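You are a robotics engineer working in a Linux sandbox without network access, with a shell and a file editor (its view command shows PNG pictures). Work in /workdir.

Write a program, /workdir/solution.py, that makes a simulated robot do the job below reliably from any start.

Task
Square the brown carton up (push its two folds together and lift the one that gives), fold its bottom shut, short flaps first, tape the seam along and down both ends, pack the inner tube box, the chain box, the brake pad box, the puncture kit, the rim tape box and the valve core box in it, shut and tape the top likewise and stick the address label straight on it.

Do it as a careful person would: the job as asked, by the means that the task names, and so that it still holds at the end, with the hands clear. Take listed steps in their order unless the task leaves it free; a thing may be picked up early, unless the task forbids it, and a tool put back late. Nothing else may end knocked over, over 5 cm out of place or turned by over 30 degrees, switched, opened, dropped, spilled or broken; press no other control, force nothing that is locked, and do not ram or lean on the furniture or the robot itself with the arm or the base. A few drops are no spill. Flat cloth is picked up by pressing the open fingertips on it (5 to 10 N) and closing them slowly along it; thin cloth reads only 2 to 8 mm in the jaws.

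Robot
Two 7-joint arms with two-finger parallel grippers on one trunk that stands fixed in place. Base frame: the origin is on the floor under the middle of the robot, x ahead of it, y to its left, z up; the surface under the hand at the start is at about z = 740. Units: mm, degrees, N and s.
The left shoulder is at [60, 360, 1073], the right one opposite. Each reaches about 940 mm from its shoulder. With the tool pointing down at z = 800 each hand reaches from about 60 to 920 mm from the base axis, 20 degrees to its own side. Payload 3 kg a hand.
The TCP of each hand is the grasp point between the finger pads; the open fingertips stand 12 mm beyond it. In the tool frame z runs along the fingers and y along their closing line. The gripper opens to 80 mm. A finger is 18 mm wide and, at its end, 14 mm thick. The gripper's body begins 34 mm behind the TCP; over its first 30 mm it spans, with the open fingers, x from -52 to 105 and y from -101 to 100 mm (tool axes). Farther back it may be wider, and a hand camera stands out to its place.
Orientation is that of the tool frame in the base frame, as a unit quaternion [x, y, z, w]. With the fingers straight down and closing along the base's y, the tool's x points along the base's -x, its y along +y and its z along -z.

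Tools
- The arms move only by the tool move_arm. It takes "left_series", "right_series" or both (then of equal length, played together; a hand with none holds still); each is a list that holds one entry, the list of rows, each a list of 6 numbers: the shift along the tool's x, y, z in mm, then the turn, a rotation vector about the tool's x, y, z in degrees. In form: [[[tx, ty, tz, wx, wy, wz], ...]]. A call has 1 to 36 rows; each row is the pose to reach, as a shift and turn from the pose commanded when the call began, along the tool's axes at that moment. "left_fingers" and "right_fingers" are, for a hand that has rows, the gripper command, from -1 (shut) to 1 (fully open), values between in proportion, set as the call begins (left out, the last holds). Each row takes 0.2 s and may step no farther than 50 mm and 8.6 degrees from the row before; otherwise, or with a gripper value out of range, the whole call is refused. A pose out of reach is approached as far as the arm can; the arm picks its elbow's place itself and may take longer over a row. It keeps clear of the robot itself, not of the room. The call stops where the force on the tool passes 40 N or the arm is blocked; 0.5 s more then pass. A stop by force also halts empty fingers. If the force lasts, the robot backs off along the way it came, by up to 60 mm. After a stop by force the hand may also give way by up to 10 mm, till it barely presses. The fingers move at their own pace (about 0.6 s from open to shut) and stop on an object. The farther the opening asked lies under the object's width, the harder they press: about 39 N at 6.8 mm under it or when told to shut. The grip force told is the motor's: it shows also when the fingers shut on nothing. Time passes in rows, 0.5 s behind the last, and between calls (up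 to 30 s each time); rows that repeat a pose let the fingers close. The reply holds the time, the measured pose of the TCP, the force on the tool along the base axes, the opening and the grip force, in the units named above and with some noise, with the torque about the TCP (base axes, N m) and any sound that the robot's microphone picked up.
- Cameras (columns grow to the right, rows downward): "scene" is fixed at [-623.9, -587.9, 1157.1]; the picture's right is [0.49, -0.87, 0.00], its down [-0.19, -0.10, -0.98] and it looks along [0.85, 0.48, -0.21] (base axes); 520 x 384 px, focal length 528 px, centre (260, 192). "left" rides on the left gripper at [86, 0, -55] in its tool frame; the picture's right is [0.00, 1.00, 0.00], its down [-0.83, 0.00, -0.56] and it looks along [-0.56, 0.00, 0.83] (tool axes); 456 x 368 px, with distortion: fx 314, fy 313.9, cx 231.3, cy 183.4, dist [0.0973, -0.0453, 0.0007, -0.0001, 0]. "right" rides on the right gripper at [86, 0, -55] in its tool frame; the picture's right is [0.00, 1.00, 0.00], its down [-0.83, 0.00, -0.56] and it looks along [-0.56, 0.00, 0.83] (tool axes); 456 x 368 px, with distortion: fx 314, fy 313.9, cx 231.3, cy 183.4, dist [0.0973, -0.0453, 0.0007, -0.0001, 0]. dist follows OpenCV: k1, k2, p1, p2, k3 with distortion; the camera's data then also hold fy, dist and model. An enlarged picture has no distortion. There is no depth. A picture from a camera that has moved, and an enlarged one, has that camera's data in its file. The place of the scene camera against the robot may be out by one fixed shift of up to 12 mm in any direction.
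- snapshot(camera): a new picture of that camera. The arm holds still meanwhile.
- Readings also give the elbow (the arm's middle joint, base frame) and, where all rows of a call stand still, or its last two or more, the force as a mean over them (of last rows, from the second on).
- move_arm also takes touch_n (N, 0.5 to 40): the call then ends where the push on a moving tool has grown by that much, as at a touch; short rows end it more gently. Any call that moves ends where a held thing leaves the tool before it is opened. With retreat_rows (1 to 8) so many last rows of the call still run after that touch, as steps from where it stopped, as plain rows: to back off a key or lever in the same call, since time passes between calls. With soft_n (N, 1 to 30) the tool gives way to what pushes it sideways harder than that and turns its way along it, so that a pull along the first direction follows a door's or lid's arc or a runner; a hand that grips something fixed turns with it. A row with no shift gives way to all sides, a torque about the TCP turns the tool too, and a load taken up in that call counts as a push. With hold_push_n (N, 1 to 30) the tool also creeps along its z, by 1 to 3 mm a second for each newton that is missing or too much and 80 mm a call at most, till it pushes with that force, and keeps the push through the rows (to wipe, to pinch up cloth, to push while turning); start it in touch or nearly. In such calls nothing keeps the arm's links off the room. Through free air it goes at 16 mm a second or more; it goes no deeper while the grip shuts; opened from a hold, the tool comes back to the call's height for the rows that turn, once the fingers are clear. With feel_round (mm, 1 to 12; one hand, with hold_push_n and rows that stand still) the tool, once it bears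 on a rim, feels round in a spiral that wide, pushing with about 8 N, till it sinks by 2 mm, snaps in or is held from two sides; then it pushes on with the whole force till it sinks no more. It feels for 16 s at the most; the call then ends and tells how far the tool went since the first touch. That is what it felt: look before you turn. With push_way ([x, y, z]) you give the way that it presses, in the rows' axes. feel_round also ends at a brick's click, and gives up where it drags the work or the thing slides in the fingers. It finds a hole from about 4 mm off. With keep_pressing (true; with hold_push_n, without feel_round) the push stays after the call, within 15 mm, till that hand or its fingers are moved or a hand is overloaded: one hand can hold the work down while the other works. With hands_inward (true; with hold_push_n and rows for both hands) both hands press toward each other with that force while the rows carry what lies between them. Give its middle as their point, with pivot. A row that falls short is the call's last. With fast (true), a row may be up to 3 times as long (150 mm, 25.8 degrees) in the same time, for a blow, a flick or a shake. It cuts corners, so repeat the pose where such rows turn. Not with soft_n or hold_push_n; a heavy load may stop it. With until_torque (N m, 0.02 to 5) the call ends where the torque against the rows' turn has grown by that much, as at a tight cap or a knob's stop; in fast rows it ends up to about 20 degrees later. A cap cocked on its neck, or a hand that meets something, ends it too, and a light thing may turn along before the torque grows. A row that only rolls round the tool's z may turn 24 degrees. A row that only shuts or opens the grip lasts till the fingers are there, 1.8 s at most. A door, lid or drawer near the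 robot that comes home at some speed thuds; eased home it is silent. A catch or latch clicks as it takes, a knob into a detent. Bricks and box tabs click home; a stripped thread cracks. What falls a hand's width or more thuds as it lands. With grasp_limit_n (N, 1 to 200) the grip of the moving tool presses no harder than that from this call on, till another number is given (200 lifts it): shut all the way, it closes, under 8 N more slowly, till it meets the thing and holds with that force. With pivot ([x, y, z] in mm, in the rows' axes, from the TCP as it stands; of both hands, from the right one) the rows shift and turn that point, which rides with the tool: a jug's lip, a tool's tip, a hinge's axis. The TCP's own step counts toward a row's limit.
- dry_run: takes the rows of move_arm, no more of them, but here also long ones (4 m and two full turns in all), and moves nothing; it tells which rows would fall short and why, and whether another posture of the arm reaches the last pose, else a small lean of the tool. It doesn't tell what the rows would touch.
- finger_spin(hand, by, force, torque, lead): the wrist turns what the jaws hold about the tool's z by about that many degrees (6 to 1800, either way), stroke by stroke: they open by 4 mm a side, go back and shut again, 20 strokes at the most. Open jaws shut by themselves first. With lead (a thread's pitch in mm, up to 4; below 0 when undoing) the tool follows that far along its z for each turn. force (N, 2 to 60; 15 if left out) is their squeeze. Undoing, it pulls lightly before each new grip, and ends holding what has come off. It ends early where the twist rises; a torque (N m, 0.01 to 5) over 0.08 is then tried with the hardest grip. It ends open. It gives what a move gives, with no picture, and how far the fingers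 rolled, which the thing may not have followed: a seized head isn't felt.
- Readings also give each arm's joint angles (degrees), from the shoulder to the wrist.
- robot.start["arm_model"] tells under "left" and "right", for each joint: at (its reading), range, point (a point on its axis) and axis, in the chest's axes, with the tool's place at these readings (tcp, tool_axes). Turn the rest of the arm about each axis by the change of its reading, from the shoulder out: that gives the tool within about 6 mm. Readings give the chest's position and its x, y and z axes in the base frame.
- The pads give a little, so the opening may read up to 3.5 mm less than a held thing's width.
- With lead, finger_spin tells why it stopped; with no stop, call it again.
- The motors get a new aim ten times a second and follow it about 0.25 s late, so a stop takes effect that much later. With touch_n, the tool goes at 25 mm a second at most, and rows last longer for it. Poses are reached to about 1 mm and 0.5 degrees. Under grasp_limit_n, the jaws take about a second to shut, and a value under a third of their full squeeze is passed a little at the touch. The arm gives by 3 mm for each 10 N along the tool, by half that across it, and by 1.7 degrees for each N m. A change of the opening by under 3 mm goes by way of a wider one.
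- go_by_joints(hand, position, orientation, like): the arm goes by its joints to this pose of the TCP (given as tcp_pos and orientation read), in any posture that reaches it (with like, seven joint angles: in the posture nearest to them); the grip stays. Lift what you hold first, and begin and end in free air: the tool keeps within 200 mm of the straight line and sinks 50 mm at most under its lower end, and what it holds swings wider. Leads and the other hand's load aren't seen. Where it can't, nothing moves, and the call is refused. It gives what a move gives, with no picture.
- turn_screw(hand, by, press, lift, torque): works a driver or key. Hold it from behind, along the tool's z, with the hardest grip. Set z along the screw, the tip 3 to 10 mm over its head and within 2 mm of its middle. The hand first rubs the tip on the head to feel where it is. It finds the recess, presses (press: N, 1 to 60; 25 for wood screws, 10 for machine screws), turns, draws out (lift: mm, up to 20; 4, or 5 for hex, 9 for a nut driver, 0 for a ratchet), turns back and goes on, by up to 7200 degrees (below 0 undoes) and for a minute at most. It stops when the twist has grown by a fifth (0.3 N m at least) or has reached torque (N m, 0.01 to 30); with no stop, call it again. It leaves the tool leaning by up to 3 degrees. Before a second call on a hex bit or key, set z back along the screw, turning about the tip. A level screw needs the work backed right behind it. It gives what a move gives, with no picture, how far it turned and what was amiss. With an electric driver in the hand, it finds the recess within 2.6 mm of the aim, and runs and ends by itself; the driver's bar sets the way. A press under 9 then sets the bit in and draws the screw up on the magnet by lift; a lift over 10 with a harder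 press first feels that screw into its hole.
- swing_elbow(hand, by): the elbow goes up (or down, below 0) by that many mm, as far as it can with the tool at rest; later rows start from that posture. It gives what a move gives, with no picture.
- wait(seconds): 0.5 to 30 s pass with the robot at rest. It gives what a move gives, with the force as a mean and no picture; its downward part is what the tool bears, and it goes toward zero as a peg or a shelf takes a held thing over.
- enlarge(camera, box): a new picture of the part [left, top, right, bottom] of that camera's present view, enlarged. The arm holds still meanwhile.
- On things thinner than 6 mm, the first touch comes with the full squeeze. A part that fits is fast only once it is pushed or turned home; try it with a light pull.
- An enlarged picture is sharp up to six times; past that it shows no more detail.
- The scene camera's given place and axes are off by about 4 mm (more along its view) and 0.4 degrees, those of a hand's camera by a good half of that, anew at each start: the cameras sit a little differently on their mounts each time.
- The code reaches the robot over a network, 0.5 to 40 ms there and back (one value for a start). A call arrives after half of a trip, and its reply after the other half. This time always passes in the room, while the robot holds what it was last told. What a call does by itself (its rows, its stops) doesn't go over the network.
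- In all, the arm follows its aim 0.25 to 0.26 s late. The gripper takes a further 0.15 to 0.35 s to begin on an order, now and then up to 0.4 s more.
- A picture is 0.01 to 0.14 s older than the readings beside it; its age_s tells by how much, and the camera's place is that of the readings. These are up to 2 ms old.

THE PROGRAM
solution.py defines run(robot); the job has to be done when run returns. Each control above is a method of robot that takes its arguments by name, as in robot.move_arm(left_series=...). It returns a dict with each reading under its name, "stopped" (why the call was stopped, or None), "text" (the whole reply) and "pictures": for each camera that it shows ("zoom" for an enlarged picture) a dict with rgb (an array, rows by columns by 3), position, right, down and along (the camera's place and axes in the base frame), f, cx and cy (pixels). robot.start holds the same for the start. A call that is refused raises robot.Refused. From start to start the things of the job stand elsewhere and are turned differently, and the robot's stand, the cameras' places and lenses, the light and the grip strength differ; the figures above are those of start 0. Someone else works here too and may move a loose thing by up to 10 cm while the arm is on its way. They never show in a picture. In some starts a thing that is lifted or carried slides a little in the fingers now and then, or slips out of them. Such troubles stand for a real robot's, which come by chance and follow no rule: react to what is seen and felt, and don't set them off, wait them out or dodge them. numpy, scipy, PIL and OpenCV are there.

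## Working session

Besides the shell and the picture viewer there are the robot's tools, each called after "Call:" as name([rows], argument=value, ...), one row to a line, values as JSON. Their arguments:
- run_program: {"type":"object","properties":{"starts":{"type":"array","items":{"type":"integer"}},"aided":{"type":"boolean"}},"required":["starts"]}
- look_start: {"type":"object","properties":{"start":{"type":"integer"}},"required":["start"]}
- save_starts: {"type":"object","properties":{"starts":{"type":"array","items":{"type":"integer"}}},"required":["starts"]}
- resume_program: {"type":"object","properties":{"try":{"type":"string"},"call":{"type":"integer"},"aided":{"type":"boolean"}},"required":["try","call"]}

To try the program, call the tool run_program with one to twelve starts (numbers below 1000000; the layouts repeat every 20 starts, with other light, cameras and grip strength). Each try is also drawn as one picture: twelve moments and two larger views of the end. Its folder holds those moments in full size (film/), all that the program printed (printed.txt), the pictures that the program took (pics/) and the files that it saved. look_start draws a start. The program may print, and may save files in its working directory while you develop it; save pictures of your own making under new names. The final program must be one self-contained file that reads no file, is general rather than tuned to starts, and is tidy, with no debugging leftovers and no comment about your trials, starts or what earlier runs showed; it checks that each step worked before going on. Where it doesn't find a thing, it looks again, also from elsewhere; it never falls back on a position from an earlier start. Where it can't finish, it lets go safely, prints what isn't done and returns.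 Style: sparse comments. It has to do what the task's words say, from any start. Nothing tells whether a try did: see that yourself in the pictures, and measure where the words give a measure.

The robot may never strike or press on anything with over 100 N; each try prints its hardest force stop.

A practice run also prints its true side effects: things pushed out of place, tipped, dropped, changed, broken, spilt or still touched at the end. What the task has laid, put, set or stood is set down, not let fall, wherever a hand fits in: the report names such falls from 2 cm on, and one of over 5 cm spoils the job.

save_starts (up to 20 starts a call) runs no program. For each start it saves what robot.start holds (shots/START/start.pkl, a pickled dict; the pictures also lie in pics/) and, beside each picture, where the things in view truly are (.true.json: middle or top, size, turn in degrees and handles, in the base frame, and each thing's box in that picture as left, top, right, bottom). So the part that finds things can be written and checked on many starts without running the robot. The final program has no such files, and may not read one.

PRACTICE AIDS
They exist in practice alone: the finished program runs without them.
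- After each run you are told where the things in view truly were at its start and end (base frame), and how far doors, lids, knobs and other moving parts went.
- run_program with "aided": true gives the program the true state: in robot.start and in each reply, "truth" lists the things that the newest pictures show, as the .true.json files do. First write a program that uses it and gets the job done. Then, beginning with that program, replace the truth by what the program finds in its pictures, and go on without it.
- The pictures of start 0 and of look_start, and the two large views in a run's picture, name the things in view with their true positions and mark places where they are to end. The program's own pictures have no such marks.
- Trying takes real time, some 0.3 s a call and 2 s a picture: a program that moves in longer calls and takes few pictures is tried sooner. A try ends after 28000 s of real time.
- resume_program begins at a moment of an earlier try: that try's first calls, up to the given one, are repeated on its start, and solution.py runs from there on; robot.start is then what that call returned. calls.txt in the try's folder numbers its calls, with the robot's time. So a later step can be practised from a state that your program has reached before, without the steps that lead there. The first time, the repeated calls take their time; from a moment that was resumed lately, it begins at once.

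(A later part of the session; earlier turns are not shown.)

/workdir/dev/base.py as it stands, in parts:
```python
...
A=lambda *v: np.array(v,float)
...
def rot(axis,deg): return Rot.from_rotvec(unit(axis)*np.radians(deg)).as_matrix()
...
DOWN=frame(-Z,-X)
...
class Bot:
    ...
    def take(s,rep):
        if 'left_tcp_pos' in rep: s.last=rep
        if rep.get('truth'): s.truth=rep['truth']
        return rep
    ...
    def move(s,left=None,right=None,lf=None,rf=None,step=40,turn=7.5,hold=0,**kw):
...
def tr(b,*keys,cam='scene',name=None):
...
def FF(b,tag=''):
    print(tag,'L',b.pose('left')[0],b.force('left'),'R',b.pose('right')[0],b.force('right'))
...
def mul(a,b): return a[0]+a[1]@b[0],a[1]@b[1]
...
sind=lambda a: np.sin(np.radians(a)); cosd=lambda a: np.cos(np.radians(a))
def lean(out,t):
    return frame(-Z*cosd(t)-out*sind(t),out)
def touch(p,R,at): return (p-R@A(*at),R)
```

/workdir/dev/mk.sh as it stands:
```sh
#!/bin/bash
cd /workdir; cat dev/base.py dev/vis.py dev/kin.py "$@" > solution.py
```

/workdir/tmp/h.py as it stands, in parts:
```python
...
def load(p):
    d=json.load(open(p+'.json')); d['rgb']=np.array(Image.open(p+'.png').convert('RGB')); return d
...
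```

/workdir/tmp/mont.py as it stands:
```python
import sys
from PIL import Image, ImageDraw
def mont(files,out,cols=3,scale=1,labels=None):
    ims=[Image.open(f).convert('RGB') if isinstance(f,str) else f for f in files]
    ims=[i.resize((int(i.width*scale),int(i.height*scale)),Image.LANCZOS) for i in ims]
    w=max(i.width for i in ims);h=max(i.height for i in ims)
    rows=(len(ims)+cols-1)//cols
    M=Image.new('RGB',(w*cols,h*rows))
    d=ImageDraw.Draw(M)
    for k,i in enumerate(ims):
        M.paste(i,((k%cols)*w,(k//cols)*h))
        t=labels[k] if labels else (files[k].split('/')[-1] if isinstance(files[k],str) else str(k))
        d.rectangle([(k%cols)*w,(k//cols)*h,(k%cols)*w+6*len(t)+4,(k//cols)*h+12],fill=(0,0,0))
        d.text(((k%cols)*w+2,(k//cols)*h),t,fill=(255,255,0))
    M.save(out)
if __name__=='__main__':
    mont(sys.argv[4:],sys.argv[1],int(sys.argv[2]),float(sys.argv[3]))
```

```bash
cd /workdir; cat dev/vis.py dev/kin.py; cat tmp/h.py; cat tmp/v.sh; ls -t dev | head -3; cat dev/$(ls -t dev | head -1)
```

```text
def cam_axes(pic): return A(*pic['position']),np.column_stack([pic['right'],pic['down'],pic['along']])
def intrinsics(pic):
    return np.array([[pic['f'],0,pic['cx']],[0,pic.get('fy',pic['f']),pic['cy']],[0,0,1.]]),np.array(pic.get('dist',[0]*5),float)
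def project(pic,P):
    c,R=cam_axes(pic); K,D=intrinsics(pic)
    Q=(np.asarray(P,float).reshape(-1,3)-c)@R
    n=Q[:,:2]/np.maximum(Q[:,2:],1e-3); r2=np.minimum((n**2).sum(1,keepdims=True),1.3)
    x,y=n[:,:1],n[:,1:]
    n=n*(1+D[0]*r2+D[1]*r2**2+D[4]*r2**3)+np.hstack([2*D[2]*x*y+D[3]*(r2+2*x*x),D[2]*(r2+2*y*y)+2*D[3]*x*y])*(r2<1.3)
    return (n*[K[0,0],K[1,1]]+K[:2,2]).reshape(np.shape(P)[:-1]+(2,))
def rays(pic,uv):
    c,R=cam_axes(pic); K,D=intrinsics(pic)
    n=cv2.undistortPoints(np.asarray(uv,float).reshape(-1,1,2),K,D).reshape(-1,2)
    d=np.c_[n,np.ones(len(n))]@R.T
    return c,d/np.linalg.norm(d,axis=1,keepdims=True)
def on_plane(pic,uv,p0,n=Z):
    c,d=rays(pic,uv)
    if np.isscalar(p0): p0=A(0,0,p0)
    return c+d*(((p0-c)@n)/(d@n))[:,None]
def ortho(pic,origin,u,v,nu,nv,res=1.):
    a,b=np.meshgrid(np.arange(nu)*res,np.arange(nv)*res)
    uv=project(pic,origin+a[...,None]*u+b[...,None]*v).astype(np.float32)
    return cv2.remap(np.ascontiguousarray(pic['rgb']),uv[...,0],uv[...,1],cv2.INTER_LINEAR)
def skew(a): return np.array([[0,-a[2],a[1]],[a[2],0,-a[0]],[-a[1],a[0],0]])
class Arm:
    def __init__(s,start,h):
        m=start['arm_model'][h]; c=A(*start['chest position'])
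        s.at=A(*m['at']); s.lo,s.hi=np.array(m['range']).T
        s.pt=np.array(m['point'])+c; s.ax=np.array([unit(a) for a in m['axis']])
        s.K=[skew(a) for a in s.ax]; s.K2=[k@k for k in s.K]
        s.tcp=A(*m['tcp'])+c; T=np.array(m['tool_axes']); s.R=frame(T[2],T[0])
    def fk(s,q):
        R=np.eye(3); t=np.zeros(3); P=[]; W=[]
        for i,a in enumerate(np.radians(q-s.at)):
            P.append(R@s.pt[i]+t); W.append(R@s.ax[i])
            R=R@(np.eye(3)+np.sin(a)*s.K[i]+(1-np.cos(a))*s.K2[i]); t=P[-1]-R@s.pt[i]
        return R@s.tcp+t,R@s.R,np.array(P),np.array(W)
    def ik(s,pose,q,n=60,pull=.15):
        q=np.array(q,float); mid=(s.lo+s.hi)/2; half=(s.hi-s.lo)/2
        for k in range(n):
            p,R,P,W=s.fk(q)
            e=np.r_[(pose[0]-p)/300,Rot.from_matrix(pose[1]@R.T).as_rotvec()]
            J=np.vstack([np.cross(W,p-P).T/300,W.T])
            Ji=J.T@np.linalg.inv(J@J.T+1e-3*np.eye(6))
            u=(q-mid)/half
            g=-pull*(u**5+A(0,0,.5,0,0,0,0)*u)*(k<n-8)
            d=Ji@e+g-Ji@(J@g)
            d*=min(1,.35/np.abs(d).max())
            q=np.clip(q+np.degrees(d),s.lo+1,s.hi-1)
            if np.abs(d).max()<2e-3 and np.abs(e).max()<3e-3: break
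        return q,np.linalg.norm(e)*300
    def margin(s,q): return min((q-s.lo).min(),(s.hi-q).min())
    def solve(s,pose):
        d=pose[0]-pose[1][:,2]*207-s.pt[0]; az=np.degrees(np.arctan2(d[1],d[0]))*s.ax[0][2]
        out=[]
        for q5 in (0,-90,90):
            for q7 in (-150,-45,60):
                q,e=s.ik(pose,A(az,0,0,110,q5,60,q7))
                if e<3 and not any(np.abs(q-o).max()<15 for o in out): out.append(q)
        return sorted(out,key=lambda q:-s.margin(q))
def go(b,h,pose,like=None):
    arm=Arm(b.r.start,h)
    if like is None: q=arm.solve(pose)[0]
    else: q=arm.ik(pose,A(*like))[0]
    rep=b.take(b.r.go_by_joints(hand=h,position=[float(v) for v in pose[0]],orientation=[float(v) for v in Rot.from_matrix(pose[1]).as_quat()],like=[float(v) for v in q]))
    b.cmd[h]=pose if not rep['stopped'] else b.pose(h)
    if rep['stopped']: print('GO',rep['stopped'])
    return rep
import sys; sys.path.insert(0,'/workdir/tmp')
exec(open('/workdir/dev/base.py').read()); exec(open('/workdir/dev/vis.py').read())
from mont import mont
from PIL import Image
def load(p):
    d=json.load(open(p+'.json')); d['rgb']=np.array(Image.open(p+'.png').convert('RGB')); return d
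def tri(obs):
    M=np.zeros((3,3));r=np.zeros(3)
    for pic,uv in obs:
        c,d=rays(pic,[uv]); d=d[0]; P=np.eye(3)-np.outer(d,d); M+=P; r+=P@c
    return np.linalg.solve(M,r)
def grid(img,x0,y0,res,step=20):
    img=img.copy(); h,w=img.shape[:2]
    for x in range(int(np.ceil(x0/step))*step,int(x0+w*res),step):
        u=int((x-x0)/res); cv2.line(img,(u,0),(u,h),(0,255,255),1); cv2.putText(img,str(x),(u+2,10),0,.35,(255,255,0))
    for y in range(int(np.ceil(y0/step))*step,int(y0+h*res),step):
        u=int((y-y0)/res); cv2.line(img,(0,u),(w,u),(0,255,255),1); cv2.putText(img,str(y),(2,u-2),0,.35,(255,255,0))
    return img
exec(open('/workdir/dev/kin.py').read())
import pickle
ST=lambda i: pickle.load(open(f'/workdir/shots/{i}/start.pkl','rb'))
ARM={h:Arm(ST(2),h) for h in('left','right')}
def sol(h,pose,tag='',n=3): print(tag,[(np.round(q).astype(int).tolist(),int(ARM[h].margin(q))) for q in ARM[h].solve(pose)[:n]])
def az(a): return A(np.cos(np.radians(a)),np.sin(np.radians(a)),0)
#!/bin/bash
# usage: v.sh cols scale pattern...   (latest run)
d=$(ls -d /workdir/runs/*/ | sort | tail -1); c=$1; s=$2; shift 2; cd $d; f=""; for p in "$@"; do f="$f $(ls -v $p.png)"; done; python3 /workdir/tmp/mont.py /workdir/tmp/m.png $c $s $f
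e1.py
base.py
kin.py
def run(robot):
    b=Bot(robot)
    up=lambda q,d:(q[0]+d*Z,q[1])
    L=lambda x,z: touch(A(x,135,z),lean(-X,8),(-9,0,12))
    R=lambda y,z,t=-12: touch(A(400,y,z),lean(-Y,t),(-9,0,6))
    b.move(left=L(298,850),right=R(-166,850),lf=70,rf=60)
    b.move(left=L(298,750),right=R(-166,747),step=20)
    b.move(left=L(302.5,746),step=5)
    b.move(left=L(302.5,738),step=2,hold=3); FF(b); tr(b)
    def P(th,pre): return R(-10-150*cosd(th)-3.5*sind(th)+pre,742+150*sind(th))
    for th in (2,3,4,6,9,13,18,24):
        b.move(right=P(th,2.5),step=2,hold=4); FF(b,th); tr(b)
    for th in (18,13,9,6,3):
        b.move(right=P(th,2.),step=2,hold=4); FF(b,th); tr(b)
    b.move(right=P(3,-8),step=2,hold=4); FF(b,th); tr(b)
```

View /workdir/start0/pics/000_scene.png

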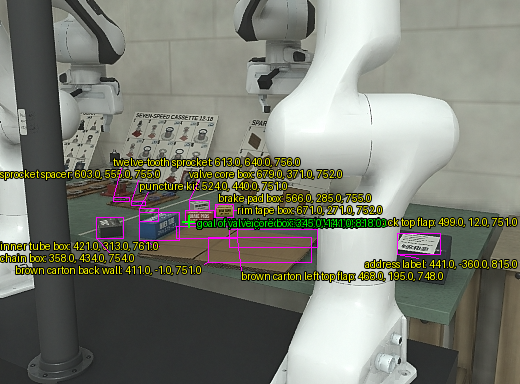

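```bash
cd /workdir; ls runs runs/016_start2 shots/2 shots/2/pics; cat shots/2/pics/*scene.true.json | head -c 5000
```

```text
runs:
002_start1
003_start2
004_start2
005_start2
006_start2
007_start2
008_start2
009_start2
010_start2
011_start2
012_start2
013_start2
014_start2
015_start2
016_start2

runs/016_start2:
calls.txt
film
film.png
pics
printed.txt
solution.py

shots/2:
pics
start.pkl

shots/2/pics:
000_left.json
000_left.png
000_left.true.json
000_right.json
000_right.png
000_right.true.json
000_scene.json
000_scene.png
000_scene.true.json
{"time_s": 0.0, "things": [{"name": "brown carton", "centre": [423.0, 100.0, 742.0], "size": [220.0, 101.0, 4.0], "yaw": -90.0, "tilt": 0, "foot_top_z": [740.0, 743.0], "box": [216, 216, 272, 227]}, {"name": "inner tube box", "centre": [420.0, 412.0, 761.0], "size": [115.0, 50.0, 42.0], "yaw": 117.0, "tilt": 0, "foot_top_z": [740.0, 782.0], "box": [185, 259, 234, 345]}, {"name": "brown carton inside", "top": [378.0, 100.0, 818.0], "size": [208.0, 138.0], "yaw": -90.0}, {"name": "chain box", "centre": [314.0, 415.0, 754.0], "size": [95.0, 55.0, 28.0], "yaw": 84.0, "tilt": 0, "foot_top_z": [740.0, 768.0], "box": [251, 282, 309, 357]}, {"name": "brake pad box", "centre": [600.0, 31.0, 755.0], "size": [78.0, 36.0, 30.0], "yaw": -131.0, "tilt": 0, "foot_top_z": [740.0, 770.0], "box": [164, 140, 205, 169]}, {"name": "puncture kit", "centre": [638.0, 167.0, 751.0], "size": [75.0, 40.0, 22.0], "yaw": -103.0, "tilt": 0, "foot_top_z": [740.0, 762.0], "box": [121, 174, 161, 205]}, {"name": "rim tape box", "centre": [671.0, 353.0, 752.0], "size": [50.0, 50.0, 24.0], "yaw": 77.0, "tilt": 0, "foot_top_z": [740.0, 764.0], "box": [50, 231, 98, 269]}, {"name": "valve core box", "centre": [512.0, 381.0, 752.0], "size": [50.0, 34.0, 24.0], "yaw":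 -127.0, "tilt": 0, "foot_top_z": [740.0, 764.0], "box": [137, 259, 179, 297]}, {"name": "address label", "centre": [423.0, -410.0, 815.0], "size": [76.0, 114.0, 0.0], "yaw": -90.0, "tilt": 0, "foot_top_z": [814.0, 816.0], "box": [279, 56, 323, 69]}, {"name": "brown carton back top flap", "centre": [512.0, -50.0, 751.0], "handles": [[542.0, -50.0, 751.0]], "moves": "turns", "axis": [0.0, 1.0, 0.0], "pivot": [474.0, -50.0, 751.0], "now": 0.0, "shut_open": [90.0, 0.0], "box": [203, 131, 257, 169]}, {"name": "brown carton back wall", "centre": [423.0, -50.0, 751.0], "moves": "turns", "axis": [-1.0, 0.0, 0.0], "pivot": [423.0, -160.0, 749.0], "now": 178.0, "shut_open": [90.0, 0.0], "box": [241, 122, 304, 177]}, {"name": "brown carton back bottom flap", "centre": [334.0, -50.0, 751.0], "handles": [[304.0, -85.0, 751.0]], "moves": "turns", "axis": [0.0, -1.0, 0.0], "pivot": [372.0, -50.0, 751.0], "now": 0.0, "shut_open": [90.0, 0.0], "box": [287, 127, 335, 181]}, {"name": "brown carton front top flap", "centre": [512.0, 100.0, 742.0], "handles": [[542.0, 100.0, 742.0]], "moves": "turns", "axis": [0.0, -1.0, 0.0], "pivot": [474.0, 100.0, 742.0], "now": 0.0, "shut_open": [90.0, 0.0], "box": [178, 166, 226, 218]}, {"name": "red tape gun", "centre": [452.0, -254.0, 769.0], "size": [307.0, 125.0, 58.0], "yaw": 0.0, "tilt": 0, "foot_top_z": [740.0, 798.0], "handles": [[358.0, -272.0, 769.0]], "box": [263, 84, 340, 118]}, {"name": "brown carton left top flap", "centre": [508.0, 135.0, 748.0], "handles": [[538.0, 135.0, 748.0]], "moves": "turns", "axis": [0.0, 1.0, -0.03], "pivot": [470.0, 135.0, 748.0], "now": 0.0, "shut_open": [90.0, 0.0], "box": [179, 166, 239, 216]}, {"name": "brown carton left wall", "centre": [423.0, 135.0, 748.0], "moves": "turns", "axis": [-1.0, 0.0, 0.0], "pivot":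 [423.0, 60.0, 749.0], "now": 2.0, "shut_open": [90.0, 0.0], "box": [218, 170, 285, 225]}]}
```

View /workdir/runs/016_start2/film.png

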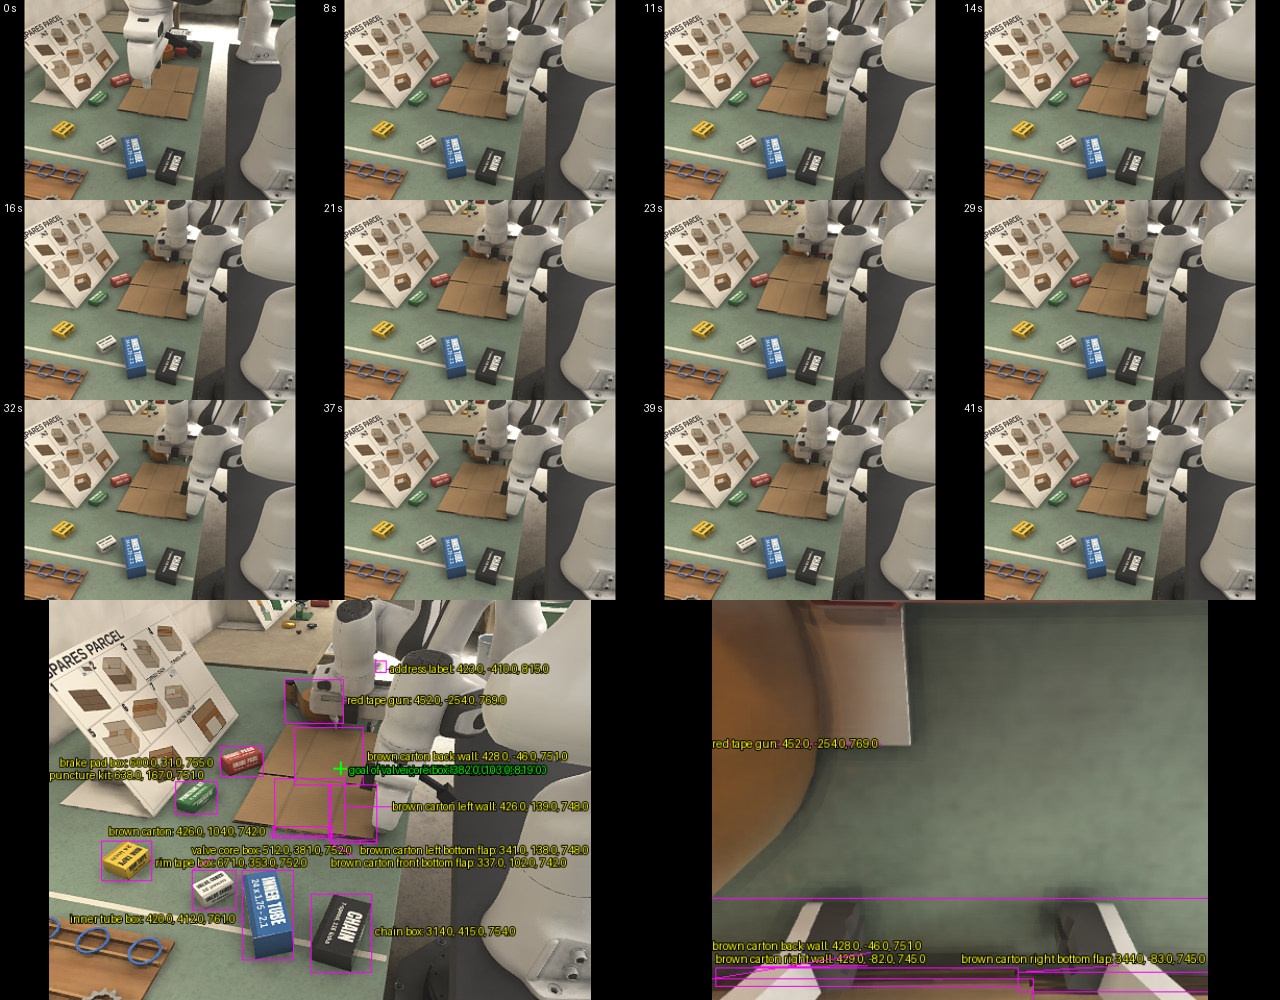

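```bash
cd /workdir; cat runs/006_start2/printed.txt | cut -c1-260 | head -60; sed -n '/^def run/,$p' runs/006_start2/solution.py
```

```text
STOP stopped in row 6 (right hand): the force on the tool passed its limit at 40 N (the readings are from after the stop); the commanded pose is now the measured one
 L [421.6 226.5 759.2] [ 0.4 -0.4  0.9] R [ 424.4 -177.2  759.6] [-0.2 -0.5 -0.9]
 L [422.8 219.3 753.8] [0.3 0.6 0.2] R [ 424.  -173.6  758.8] [ 0.3 -3.2 11.5]
    C[423.0, 100.0, 742.0] y-90.0 t0 bbf=0 btf=0 bw=178 fbf=0 ftf=0 lbf=0 ltf=0 lw=2
4 L [423.1 219.8 753.6] [ 0.1  3.4 -0.2] R [ 422.8 -172.6  759.4] [ 1.9 -5.5  3.1]
    C[423.0, 101.0, 742.0] y-90.0 t0 bbf=0 btf=0 bw=178 fbf=0 ftf=0 lbf=0 ltf=0 lw=2
8 L [423.  220.1 753.5] [-0.1  4.9 -0.7] R [ 422.4 -172.1  768.2] [-0.1 -4.3 -0.6]
    C[423.0, 101.0, 745.0] y-90.0 t1 bbf=0 btf=0 bw=178 fbf=0 ftf=0 lbf=0 ltf=0 lw=2
12 L [422.6 220.6 753.3] [0.1 6.3 0.2] R [ 421.4 -170.5  778.5] [-0.7 -5.7  0.8]
    C[422.0, 102.0, 748.0] y-90.0 t3 bbf=0 btf=0 bw=178 fbf=0 ftf=0 lbf=0 ltf=0 lw=2
16 L [422.8 221.9 753.7] [ 0.6  8.9 -0.1] R [ 422.6 -168.3  789.1] [-0.6 -8.  -0.8]
    C[423.0, 103.0, 751.0] y-90.0 t5 bbf=0 btf=0 bw=178 fbf=0 ftf=0 lbf=0 ltf=0 lw=2
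20 L [422.7 222.5 753.5] [-0.3 10.8  1.1] R [ 422.3 -166.2  799. ] [  1.1 -11.8   0.3]
    C[423.0, 104.0, 754.0] y-90.0 t6 bbf=0 btf=0 bw=178 fbf=0 ftf=0 lbf=0 ltf=0 lw=2.1
30 L [422.7 225.6 753.4] [ 0.2 19.6  2.1] R [ 422.2 -158.5  822.9] [ -0.8 -20.9   2.8]
    C[423.0, 108.0, 761.0] y-90.0 t10 bbf=0 btf=0 bw=177.9 fbf=0 ftf=0 lbf=0 ltf=0 lw=2.1
40 L [422.5 221.7 753.2] [0.  9.3 0.3] R [ 423.  -139.7  845.3] [ 0.  -9.1  3.7]
    C[423.0, 102.0, 742.0] y-90.0 t0 bw=142.4 fbf=0 ftf=0.4 lbf=0 ltf=0 lw=37.6 rbf=-0
50 L [422.3 222.1 752.9] [-0.3 10.8  0.2] R [ 423.8 -121.3  865.9] [ -1.5 -10.1   7.2]
    C[423.0, 102.0, 742.0] y-90.0 t0 btf=0 bw=131.8 fbf=0 ftf=0.4 lbf=0 ltf=0 lw=48.2 rbf=-0
60 L [423.3 225.2 755.4] [-1.9 21.   4.6] R [ 424.1 -103.   879.7] [  0.  -19.3   7.8]
    C[423.0, 101.0, 742.0] y-90.0 t0 btf=0 bw=122.9 fbf=0 ftf=0.4 lbf=0 ltf=0 lw=57.2 rbf=-0
 L [422.7 218.9 753.6] [ 0.1 -0.2 -0.3] R [ 422.6 -179.   913.9] [0.5 0.4 1. ]
    C[423.0, 96.0, 742.0] y-91.0 t0 btf=0 bw=164.4 fbf=-0 ftf=0.4 lbf=0 ltf=0 lw=15.6
    C[423.0, 96.0, 742.0] y-91.0 t0 btf=0 bw=164.4 fbf=-0 ftf=0.4 lbf=0 ltf=0 lw=15.6
def run(robot):
    b=Bot(robot)
    RL=frame(-Z,Y); RR=frame(-Z,-X)
    b.move(left=tip((423,226,850),RL),right=tip((423,-178,850),RR),lf=0,rf=0)
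    b.move(left=tip((423,226,742),RL),right=tip((423,-178,742),RR),step=20)
    FF(b)
    b.move(left=tip((423,219,742),RL),right=tip((423,-173,742),RR),step=3,hold=3); FF(b); tr(b)
    for a in (4,8,12,16,20,30,40,50,60):
        y=-10-150*np.cos(np.radians(a)); z=742+150*np.sin(np.radians(a))
        b.move(right=tip((423,y-14+3,z-6),RR),step=5,hold=4); FF(b,a); tr(b,name='s%d'%a)
    b.move(right=tip((423,-178,900),RR),step=10,hold=4); FF(b); tr(b)
    b.take(robot.wait(seconds=10)); tr(b)
```

```bash
cd /workdir; cat > tmp/lay.py <<'E'
exec(open('/workdir/tmp/h.py').read())
import glob
img=np.full((900,1300,3),255,np.uint8)
def P(p): return (int(650-p[1]*1.1),int(560-p[0]*1.1))
col={'inner':(255,0,0),'chain':(0,0,0),'brake':(0,0,255),'punct':(0,160,0),'rim t':(0,200,255),'valve':(150,150,150),'red t':(0,0,160),'addre':(200,0,200)}
for s in range(20):
    T={}
    for f in glob.glob(f'shots/{s}/pics/*.true.json'):
        for t in json.load(open(f))['things']: T[t['name']]=t
    if 'brown carton' not in T: print(s,'no carton'); continue
    c=T['brown carton']; R=rot(Z,-(c['yaw']+90)); c0=A(*c['centre'])
    o=[]
    for n,t in T.items():
        if 'size' in t and 'centre' in t:
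            p=R@(A(*t['centre'])-c0); yaw=t['yaw']-c['yaw']-90
            q=[p+rot(Z,yaw)@A(a*t['size'][0]/2,b*t['size'][1]/2,0) for a,b in((1,1),(1,-1),(-1,-1),(-1,1))]
            cv2.polylines(img,[np.array([P(k) for k in q])],True,col.get(n[:5],(200,200,120)),1)
            if n[:5] in('red t','addre'): o.append((n[:5],p[:2].round().tolist(),yaw))
    print(s,c['centre'],c['yaw'],o,[k[:5] for k in T if k[:5] in col].__len__())
cv2.rectangle(img,P((126,110)),P((-126,-260)),(0,100,200),2)
for y in range(-500,600,100): cv2.putText(img,str(y),P((-280,y)),0,.4,(0,0,0))
for x in range(-200,500,100): cv2.putText(img,str(x),P((x,580)),0,.4,(0,0,0))
cv2.imwrite('tmp/m.png',img)
E
python3 tmp/lay.py
```

```text
0 [389.0, 147.0, 742.0] -82.0 [('addre', [-19.0, -509.0], -93.0), ('red t', [57.0, -354.0], -11.0)] 8
1 no carton
2 [423.0, 100.0, 742.0] -90.0 [('addre', [0.0, -510.0], -90.0), ('red t', [29.0, -354.0], 0.0)] 8
3 [477.0, 198.0, 742.0] -87.0 [('addre', [-34.0, -511.0], -83.0), ('red t', [91.0, -338.0], -13.0)] 8
4 [404.0, 204.0, 742.0] -82.0 [('addre', [10.0, -536.0], -92.0), ('red t', [32.0, -338.0], -3.0)] 8
5 no carton
6 [523.0, 50.0, 742.0] -90.0 [('addre', [0.0, -510.0], -90.0), ('red t', [29.0, -355.0], 0.0)] 8
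7 [523.0, 50.0, 742.0] -90.0 [('addre', [0.0, -510.0], -90.0)] 7
8 [573.0, 200.0, 742.0] -90.0 [('addre', [0.0, -510.0], -90.0)] 7
9 [548.0, 39.0, 742.0] -89.0 [('addre', [51.0, -486.0], -96.0)] 7
10 [517.0, 92.0, 742.0] -87.0 [('addre', [-72.0, -501.0], -87.0)] 7
11 [532.0, 92.0, 742.0] -85.0 [('addre', [-16.0, -491.0], -93.0)] 7
12 [389.0, 35.0, 742.0] -76.0 [('addre', [-58.0, -501.0], -91.0)] 7
13 [525.0, 167.0, 742.0] -70.0 [('addre', [-262.0, -458.0], -120.0), ('red t', [-91.0, -345.0], -16.0)] 8
14 no carton
15 no carton
16 [614.0, 18.0, 742.0] -92.0 [('addre', [50.0, -484.0], -94.0)] 7
17 [494.0, 114.0, 742.0] -94.0 [('addre', [52.0, -526.0], -71.0)] 7
18 [606.0, 203.0, 742.0] -79.0 [('addre', [-195.0, -474.0], -102.0), ('red t', [-40.0, -343.0], -10.0)] 8
19 [468.0, -6.0, 742.0] -74.0 [('addre', [-110.0, -501.0], -101.0), ('red t', [-61.0, -319.0], -25.0)] 8
```

View /workdir/tmp/m.png

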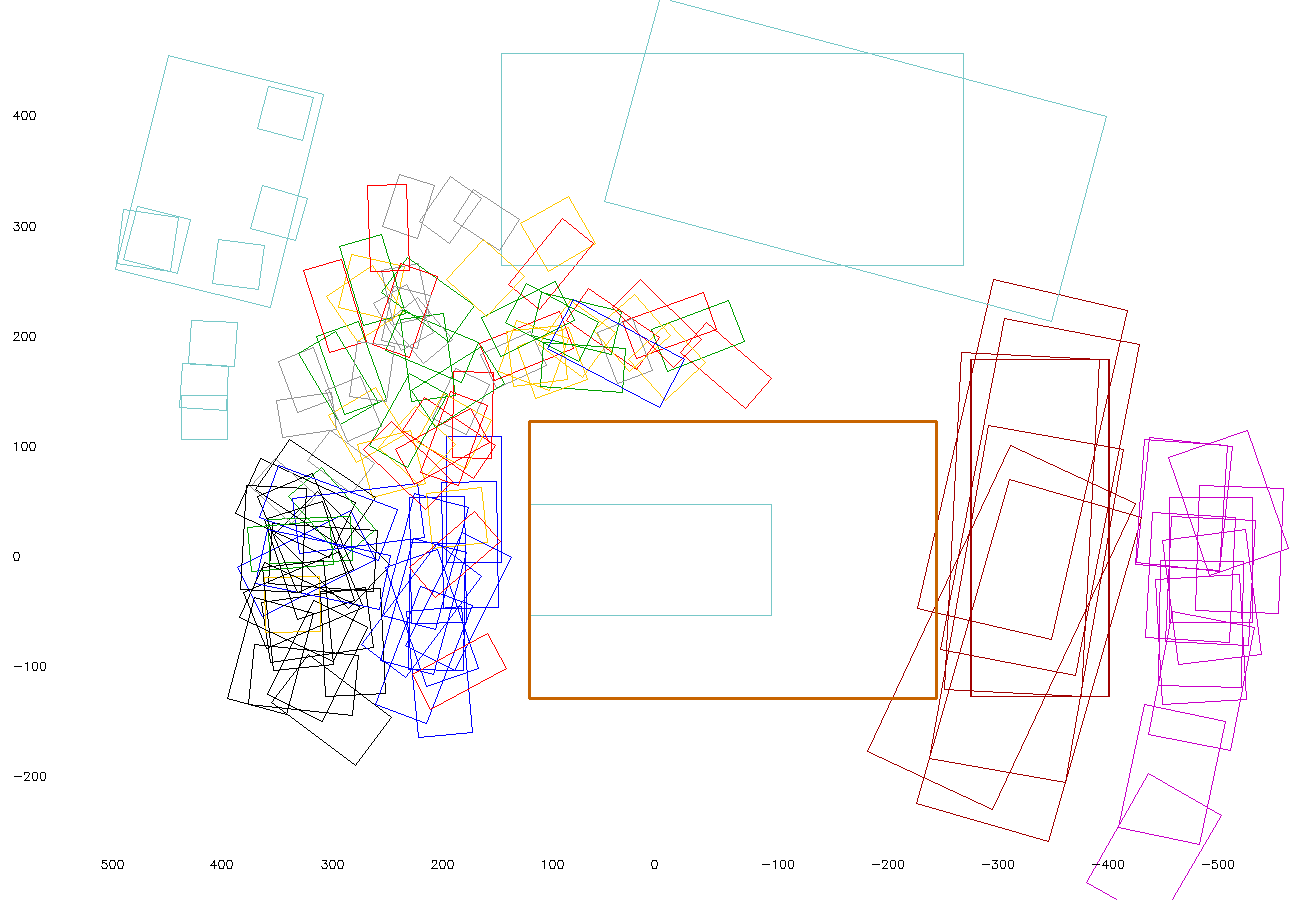

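```bash
cd /workdir; cat > dev/e1.py <<'E'
def run(robot):
    b=Bot(robot)
    L=lambda y,z,t: touch(A(410,y,z),lean(Y,t),(-9,0,12))
    R=lambda y,z,t,g=40: touch(A(400,y,z),rot(X,t)@DOWN,(0,-g/2,12))
    b.move(left=L(216,850,0),right=R(-166,850,10),lf=40,rf=40)
    for tl,zl,t,zr in ((0,742,10,748.5),(3,742.5,10,747),(8,744,10,748.5),(0,745,10,750),(0,741,10,745)):
        print('cfg',tl,zl,t,zr)
        b.move(left=L(216,zl+8,tl),right=R(-166,zr+8,t),step=20)
        b.move(left=L(216,zl,tl),right=R(-166,zr,t),step=4,hold=2)
        for pre,up in((4,0),(7,0),(7,4),(7,9),(7,16)):
            b.move(left=L(210-pre,zl,tl),right=R(-160+pre,zr+up,t),step=2,hold=3); FF(b,(pre,up)); tr(b)
        b.move(left=L(209,zl,tl),right=R(-159,zr+2,t),step=3)
        b.move(left=L(216,zl,tl),right=R(-166,zr,t),step=3)
E
dev/mk.sh dev/e1.py
```

```text
(no output)
```

Call:
run_program(starts=[2], aided=true)

```text
start 2: the program ran to its end; ended at 73 s after 71 calls; force stops 0; side effects: spares carton back is still touched; picture: runs/017_start2/film.png
truly, at the start (base frame, mm): brown carton middle [423.0, 100.0, 742.0], turned -90.0 degrees; inner tube box middle [420.0, 412.0, 761.0], turned 117.0 degrees; brown carton inside top [378.0, 100.0, 818.0], turned -90.0 degrees; chain box middle [314.0, 415.0, 754.0], turned 84.0 degrees; brake pad box middle [600.0, 31.0, 755.0], turned -131.0 degrees; puncture kit middle [638.0, 167.0, 751.0], turned -103.0 degrees; rim tape box middle [671.0, 353.0, 752.0], turned 77.0 degrees; valve core box middle [512.0, 381.0, 752.0], turned -127.0 degrees; address label middle [423.0, -410.0, 815.0], turned -90.0 degrees; brown carton back top flap middle [512.0, -50.0, 751.0], turned to 0.0 degrees (shut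 90.0, open 0.0); brown carton back wall middle [423.0, -50.0, 751.0], turned to 178.0 degrees (shut 90.0, open 0.0); brown carton back bottom flap middle [334.0, -50.0, 751.0], turned to 0.0 degrees (shut 90.0, open 0.0); brown carton front top flap middle [512.0, 100.0, 742.0], turned to 0.0 degrees (shut 90.0, open 0.0); red tape gun middle [452.0, -254.0, 769.0], turned 0.0 degrees; brown carton left top flap middle [508.0, 135.0, 748.0], turned to 0.0 degrees (shut 90.0, open 0.0); brown carton left wall middle [423.0, 135.0, 748.0], turned to 2.0 degrees (shut 90.0, open 0.0)
truly, at the end (base frame, mm): brown carton middle [423.0, 99.0, 744.0], turned -90.0 degrees; inner tube box middle [420.0, 412.0, 761.0], turned 117.0 degrees; chain box middle [314.0, 415.0, 754.0], turned 84.0 degrees; brake pad box middle [600.0, 31.0, 755.0], turned -131.0 degrees; puncture kit middle [638.0, 167.0, 751.0], turned -103.0 degrees; rim tape box middle [671.0, 353.0, 752.0], turned 77.0 degrees; valve core box middle [512.0, 381.0, 752.0], turned -127.0 degrees; brown carton left wall middle [423.0, 134.0, 751.0], turned to 2.0 degrees (shut 90.0, open 0.0); brown carton back wall middle [423.0, -51.0, 750.0], turned to 178.0 degrees (shut 90.0, open 0.0); brown carton left bottom flap middle [338.0, 134.0, 751.0], turned to 0.0 degrees (shut 90.0, open 0.0); brown carton back bottom flap middle [334.0, -51.0, 750.0], turned to 0.0 degrees (shut 90.0, open 0.0); brown carton left top flap middle [508.0, 134.0, 751.0], turned to 0.0 degrees (shut 90.0, open 0.0); brown carton front bottom flap middle [334.0, 99.0, 744.0], turned to 0.0 degrees (shut 90.0, open 0.0); brown carton back top flap middle [512.0, -51.0, 750.0], turned to 0.0 degrees (shut 90.0, open 0.0); brown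 carton front top flap middle [512.0, 99.0, 744.0], turned to 0.0 degrees (shut 90.0, open 0.0); label feeder middle [449.0, -410.0, 777.0], turned -90.0 degrees
truly, parts that move: brown carton back top flap turns from 90 (shut) to 0 (open) degrees: 0 at the start, 0 to 0 on the way, 0 at the end; brown carton back wall turns from 90 (shut) to 0 (open) degrees: 178 at the start, 171.9 to 178 on the way, 178 at the end; brown carton back bottom flap turns from 90 (shut) to 0 (open) degrees: 0 at the start, 0 to 0 on the way, 0 at the end; brown carton front top flap turns from 90 (shut) to 0 (open) degrees: 0 at the start, 0 to 0 on the way, 0 at the end; brown carton left top flap turns from 90 (shut) to 0 (open) degrees: 0 at the start, 0 to 0 on the way, 0 at the end; brown carton left wall turns from 90 (shut) to 0 (open) degrees: 2 at the start, 2 to 8.1 on the way, 2 at the end; brown carton left bottom flap turns from 90 (shut) to 0 (open) degrees: 0 at the start, 0 to 0 on the way, 0 at the end; brown carton front bottom flap turns from 90 (shut) to 0 (open) degrees: 0 at the start, 0 to 0 on the way, 0 at the end
2
(7, 0) L [410.1 218.4 755. ] [ 0.1 15.7  1.7] R [ 401.1 -141.9  763.5] [  0.4 -14.7   1.8]
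    C[423.0, 99.0, 742.0] y-90.0 t0 bbf=0 btf=0 bw=178 fbf=0 ftf=0 lbf=0 ltf=0 lw=2
(7, 4) L [409.9 218.6 754.8] [ 0.2 15.3  0.1] R [ 400.6 -141.7  766.1] [ -0.7 -16.4  -0.9]
    C[423.0, 99.0, 742.0] y-90.0 t0 bbf=0 btf=0 bw=177.1 fbf=0 ftf=0 lbf=0 ltf=0 lw=2.9
(7, 9) L [409.6 218.1 754.6] [ 0.3 15.1  1.3] R [ 400.5 -141.8  772.1] [ -0.1 -14.5   0.4]
    C[423.0, 98.0, 742.0] y-90.0 t0 bbf=0 btf=0 bw=174.8 fbf=0 ftf=0 lbf=0 ltf=0 lw=5.2
(7, 16) L [409.6 217.8 754.6] [ 0.  14.6  0.5] R [ 401.  -141.5  779.4] [  0.3 -13.5   0.4]
    C[423.0, 98.0, 742.0] y-90.0 t0 bbf=0 btf=0 bw=172 fbf=0 ftf=0 lbf=0 ltf=0 lw=8
cfg 0 745 10 750
(4, 0) L [410.  217.9 756.6] [0.2 7.7 0.7] R [ 400.5 -141.6  764.4] [ 0.6 -6.5  1.4]
    C[423.0, 100.0, 742.0] y-90.0 t0 bbf=0 btf=0 bw=178 fbf=0 ftf=0 lbf=0 ltf=0 lw=2
(7, 0) L [409.9 217.2 756.6] [-0.2 16.5  2.6] R [ 400.6 -141.4  764.4] [  0.3 -16.5   2.2]
    C[423.0, 99.0, 742.0] y-90.0 t0 bbf=0 btf=0 bw=178 fbf=0 ftf=0 lbf=0 ltf=0 lw=2
(7, 4) L [409.9 217.1 756.5] [ 0.  15.7  1.7] R [ 400.3 -141.3  767.8] [ -0.1 -15.8   0.8]
    C[422.0, 99.0, 742.0] y-90.0 t0 bbf=0 btf=0 bw=176.6 fbf=0 ftf=0 lbf=0 ltf=0 lw=3.4
(7, 9) L [409.8 217.3 756.5] [ 0.  17.2  1.9] R [ 400.4 -141.2  773.2] [ -0.1 -16.    0.8]
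    C[422.0, 99.0, 742.0] y-90.0 t0 bbf=0 btf=0 bw=174.6 fbf=0 ftf=0 lbf=0 ltf=0 lw=5.4
(7, 16) L [409.8 216.8 756.5] [-0.2 14.9  1.9] R [ 400.4 -141.1  780.1] [  0.5 -14.2   1.1]
    C[422.0, 98.0, 742.0] y-90.0 t0 bbf=0 btf=0 bw=172 fbf=0 ftf=0 lbf=0 ltf=0 lw=8
cfg 0 741 10 745
(4, 0) L [410.  217.5 753.3] [-0.8  9.1  1.2] R [ 399.4 -142.4  760.3] [  1.2 -10.7   1.4]
    C[423.0, 99.0, 743.0] y-90.0 t0 bbf=0 btf=0 bw=178 fbf=0 ftf=0 lbf=0 ltf=0 lw=2
(7, 0) L [409.7 217.1 753.4] [ 0.7 18.6  2.8] R [ 399.5 -142.2  760.1] [  0.6 -15.1   4.9]
    C[423.0, 99.0, 743.0] y-90.0 t1 bbf=0 btf=0 bw=178 fbf=0 ftf=0 lbf=0 ltf=0 lw=2
(7, 4) L [409.6 217.3 752.3] [ 0.  17.8  1.2] R [ 398.9 -141.9  762.2] [  0.  -17.1  -0.1]
    C[422.0, 99.0, 743.0] y-90.0 t0 bbf=0 btf=0 bw=178 fbf=0 ftf=0 lbf=0 ltf=0 lw=2
(7, 9) L [409.5 217.5 752.3] [-0.1 17.5  1.6] R [ 400.1 -141.6  767.6] [ -0.2 -18.9   0.5]
    C[423.0, 99.0, 744.0] y-90.0 t1 bbf=0 btf=0 bw=178 fbf=0 ftf=0 lbf=0 ltf=0 lw=2
(7, 16) L [409.5 217.5 752.3] [-0.9 18.1  1. ] R [ 400.3 -141.5  775.1] [  0.6 -17.6  -0.4]
    C[423.0, 99.0, 747.0] y-90.0 t2 bbf=0 btf=0 bw=178 fbf=0 ftf=0 lbf=0 ltf=0 lw=2
```

```bash
cd /workdir; grep -o 'cfg.*\|lw=.*\|t[0-9]* bbf' runs/017_start2/printed.txt | tr '\n' ' ' | sed 's/cfg/\ncfg/g; s/ bbf//g'; echo; head -12 runs/017_start2/printed.txt
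```

```text
cfg 0 742 10 748.5 t0 lw=2 t0 lw=2.1 t0 lw=3.4 t0 lw=5.3 t0 lw=8.1 
cfg 3 742.5 10 747 t0 lw=2 t0 lw=2 t1 lw=2 t1 lw=2 t2 lw=2 
cfg 8 744 10 748.5 t0 lw=2 t0 lw=2 t0 lw=2.9 t0 lw=5.2 t0 lw=8 
cfg 0 745 10 750 t0 lw=2 t0 lw=2 t0 lw=3.4 t0 lw=5.4 t0 lw=8 
cfg 0 741 10 745 t0 lw=2 t1 lw=2 t0 lw=2 t1 lw=2 t2 lw=2 
cfg 0 742 10 748.5
(4, 0) L [410.  217.5 754. ] [0.2 9.5 0.5] R [ 399.9 -142.3  763.3] [-0.2 -8.7  0.3]
    C[423.0, 99.0, 742.0] y-90.0 t0 bbf=0 btf=0 bw=178 fbf=0 ftf=0 lbf=0 ltf=0 lw=2
(7, 0) L [409.9 217.1 754. ] [-0.5 17.9  2.9] R [ 399.9 -142.   763.4] [ -0.6 -16.2   0.5]
    C[423.0, 99.0, 742.0] y-90.0 t0 bbf=0 btf=0 bw=177.9 fbf=0 ftf=0 lbf=0 ltf=0 lw=2.1
(7, 4) L [409.6 217.  753.8] [-0.7 16.6  2.9] R [ 400.  -141.8  766.7] [  0.1 -15.6   0.2]
    C[423.0, 99.0, 742.0] y-90.0 t0 bbf=0 btf=0 bw=176.6 fbf=0 ftf=0 lbf=0 ltf=0 lw=3.4
(7, 9) L [409.6 216.9 753.8] [-0.1 17.3  1.6] R [ 399.6 -141.8  771.7] [  0.1 -16.1   0.8]
    C[423.0, 98.0, 742.0] y-90.0 t0 bbf=0 btf=0 bw=174.7 fbf=0 ftf=0 lbf=0 ltf=0 lw=5.3
(7, 16) L [409.6 216.8 753.8] [-0.4 16.   2.2] R [ 399.6 -141.2  779.3] [ -0.6 -15.4   0.3]
    C[423.0, 98.0, 742.0] y-90.0 t0 bbf=0 btf=0 bw=171.9 fbf=0 ftf=0 lbf=0 ltf=0 lw=8.1
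cfg 3 742.5 10 747
```

```bash
cd /workdir; cat > dev/e1.py <<'E'
def run(robot):
    b=Bot(robot)
    F=(A(423,100,740),np.eye(3))
    fold=lambda th: 110-130*(1-cosd(min(th,90)))
    def L(th,pre=0,dz=0):
        y=fold(th)+max(3.5*sind(th),3.5/sind(th)-57/np.tan(np.radians(th))+43 if th>40 else 0)
        return mul(F,touch(A(-15,y-pre,2.5+dz),lean(Y,0),(-9,0,12)))
    def R(th,pre=0,dz=0,t=10):
        return mul(F,touch(A(-20,fold(th)-220-150*cosd(th)+pre,4.6+150*sind(th)+dz),rot(X,t)@DOWN,(0,-20,12)))
    b.move(left=L(2,-6,110),right=R(2,-6,110),lf=40,rf=40)
    b.move(left=L(2,-6,8),right=R(2,-6,8),step=20)
    b.move(left=L(2,-6),right=R(2,-6),step=4,hold=2)
    b.move(left=L(2,7),right=R(2,7),step=2,hold=2); FF(b); tr(b)
    pre=lambda th: np.interp(th,[8,20,60,90],[7,3.5,2.5,2])
    for ths in ((4,6,8),(11,14,17,20),(25,30,35,40),(45,50,55),(60,65,70),(75,80,85)):
        b.move(left=[L(t,pre(t)) for t in ths],right=[R(t,pre(t)) for t in ths],step=6,hold=2); FF(b,ths[-1]); tr(b,name='a%d'%ths[-1])
    b.move(right=R(85,2,-3,-1),step=2,turn=2,hold=2); FF(b,'press'); tr(b,name='b0')
    b.move(right=R(90,2,-3,-1),left=L(90,-15),step=4,hold=2); FF(b,'press'); tr(b,name='b1')
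    b.move(left=L(90,-30,250),step=20)
    for ths in ((95,100),(105,110),(115,120),(125,130)):
        b.move(right=[R(t,2,-2,-1) for t in ths],step=6,hold=2); FF(b,ths[-1]); tr(b,name='c%d'%ths[-1])
    for ths in ((120,),(110,),(100,),(90,),(80,)):
        b.move(right=[R(t,0,1,-1) for t in ths],step=6,hold=2); FF(b,ths[-1]); tr(b)
    b.move(right=R(80,-10,40,-1),step=10); tr(b,name='d')
    b.take(robot.wait(seconds=20)); tr(b)
E
dev/mk.sh dev/e1.py; cat > tmp/p.sh <<'E'
#!/bin/bash
d=$(ls -d /workdir/runs/*/ | sort | tail -1); cut -c1-${1:-220} $d/printed.txt
E
chmod +x tmp/p.sh
```

```text
(no output)
```

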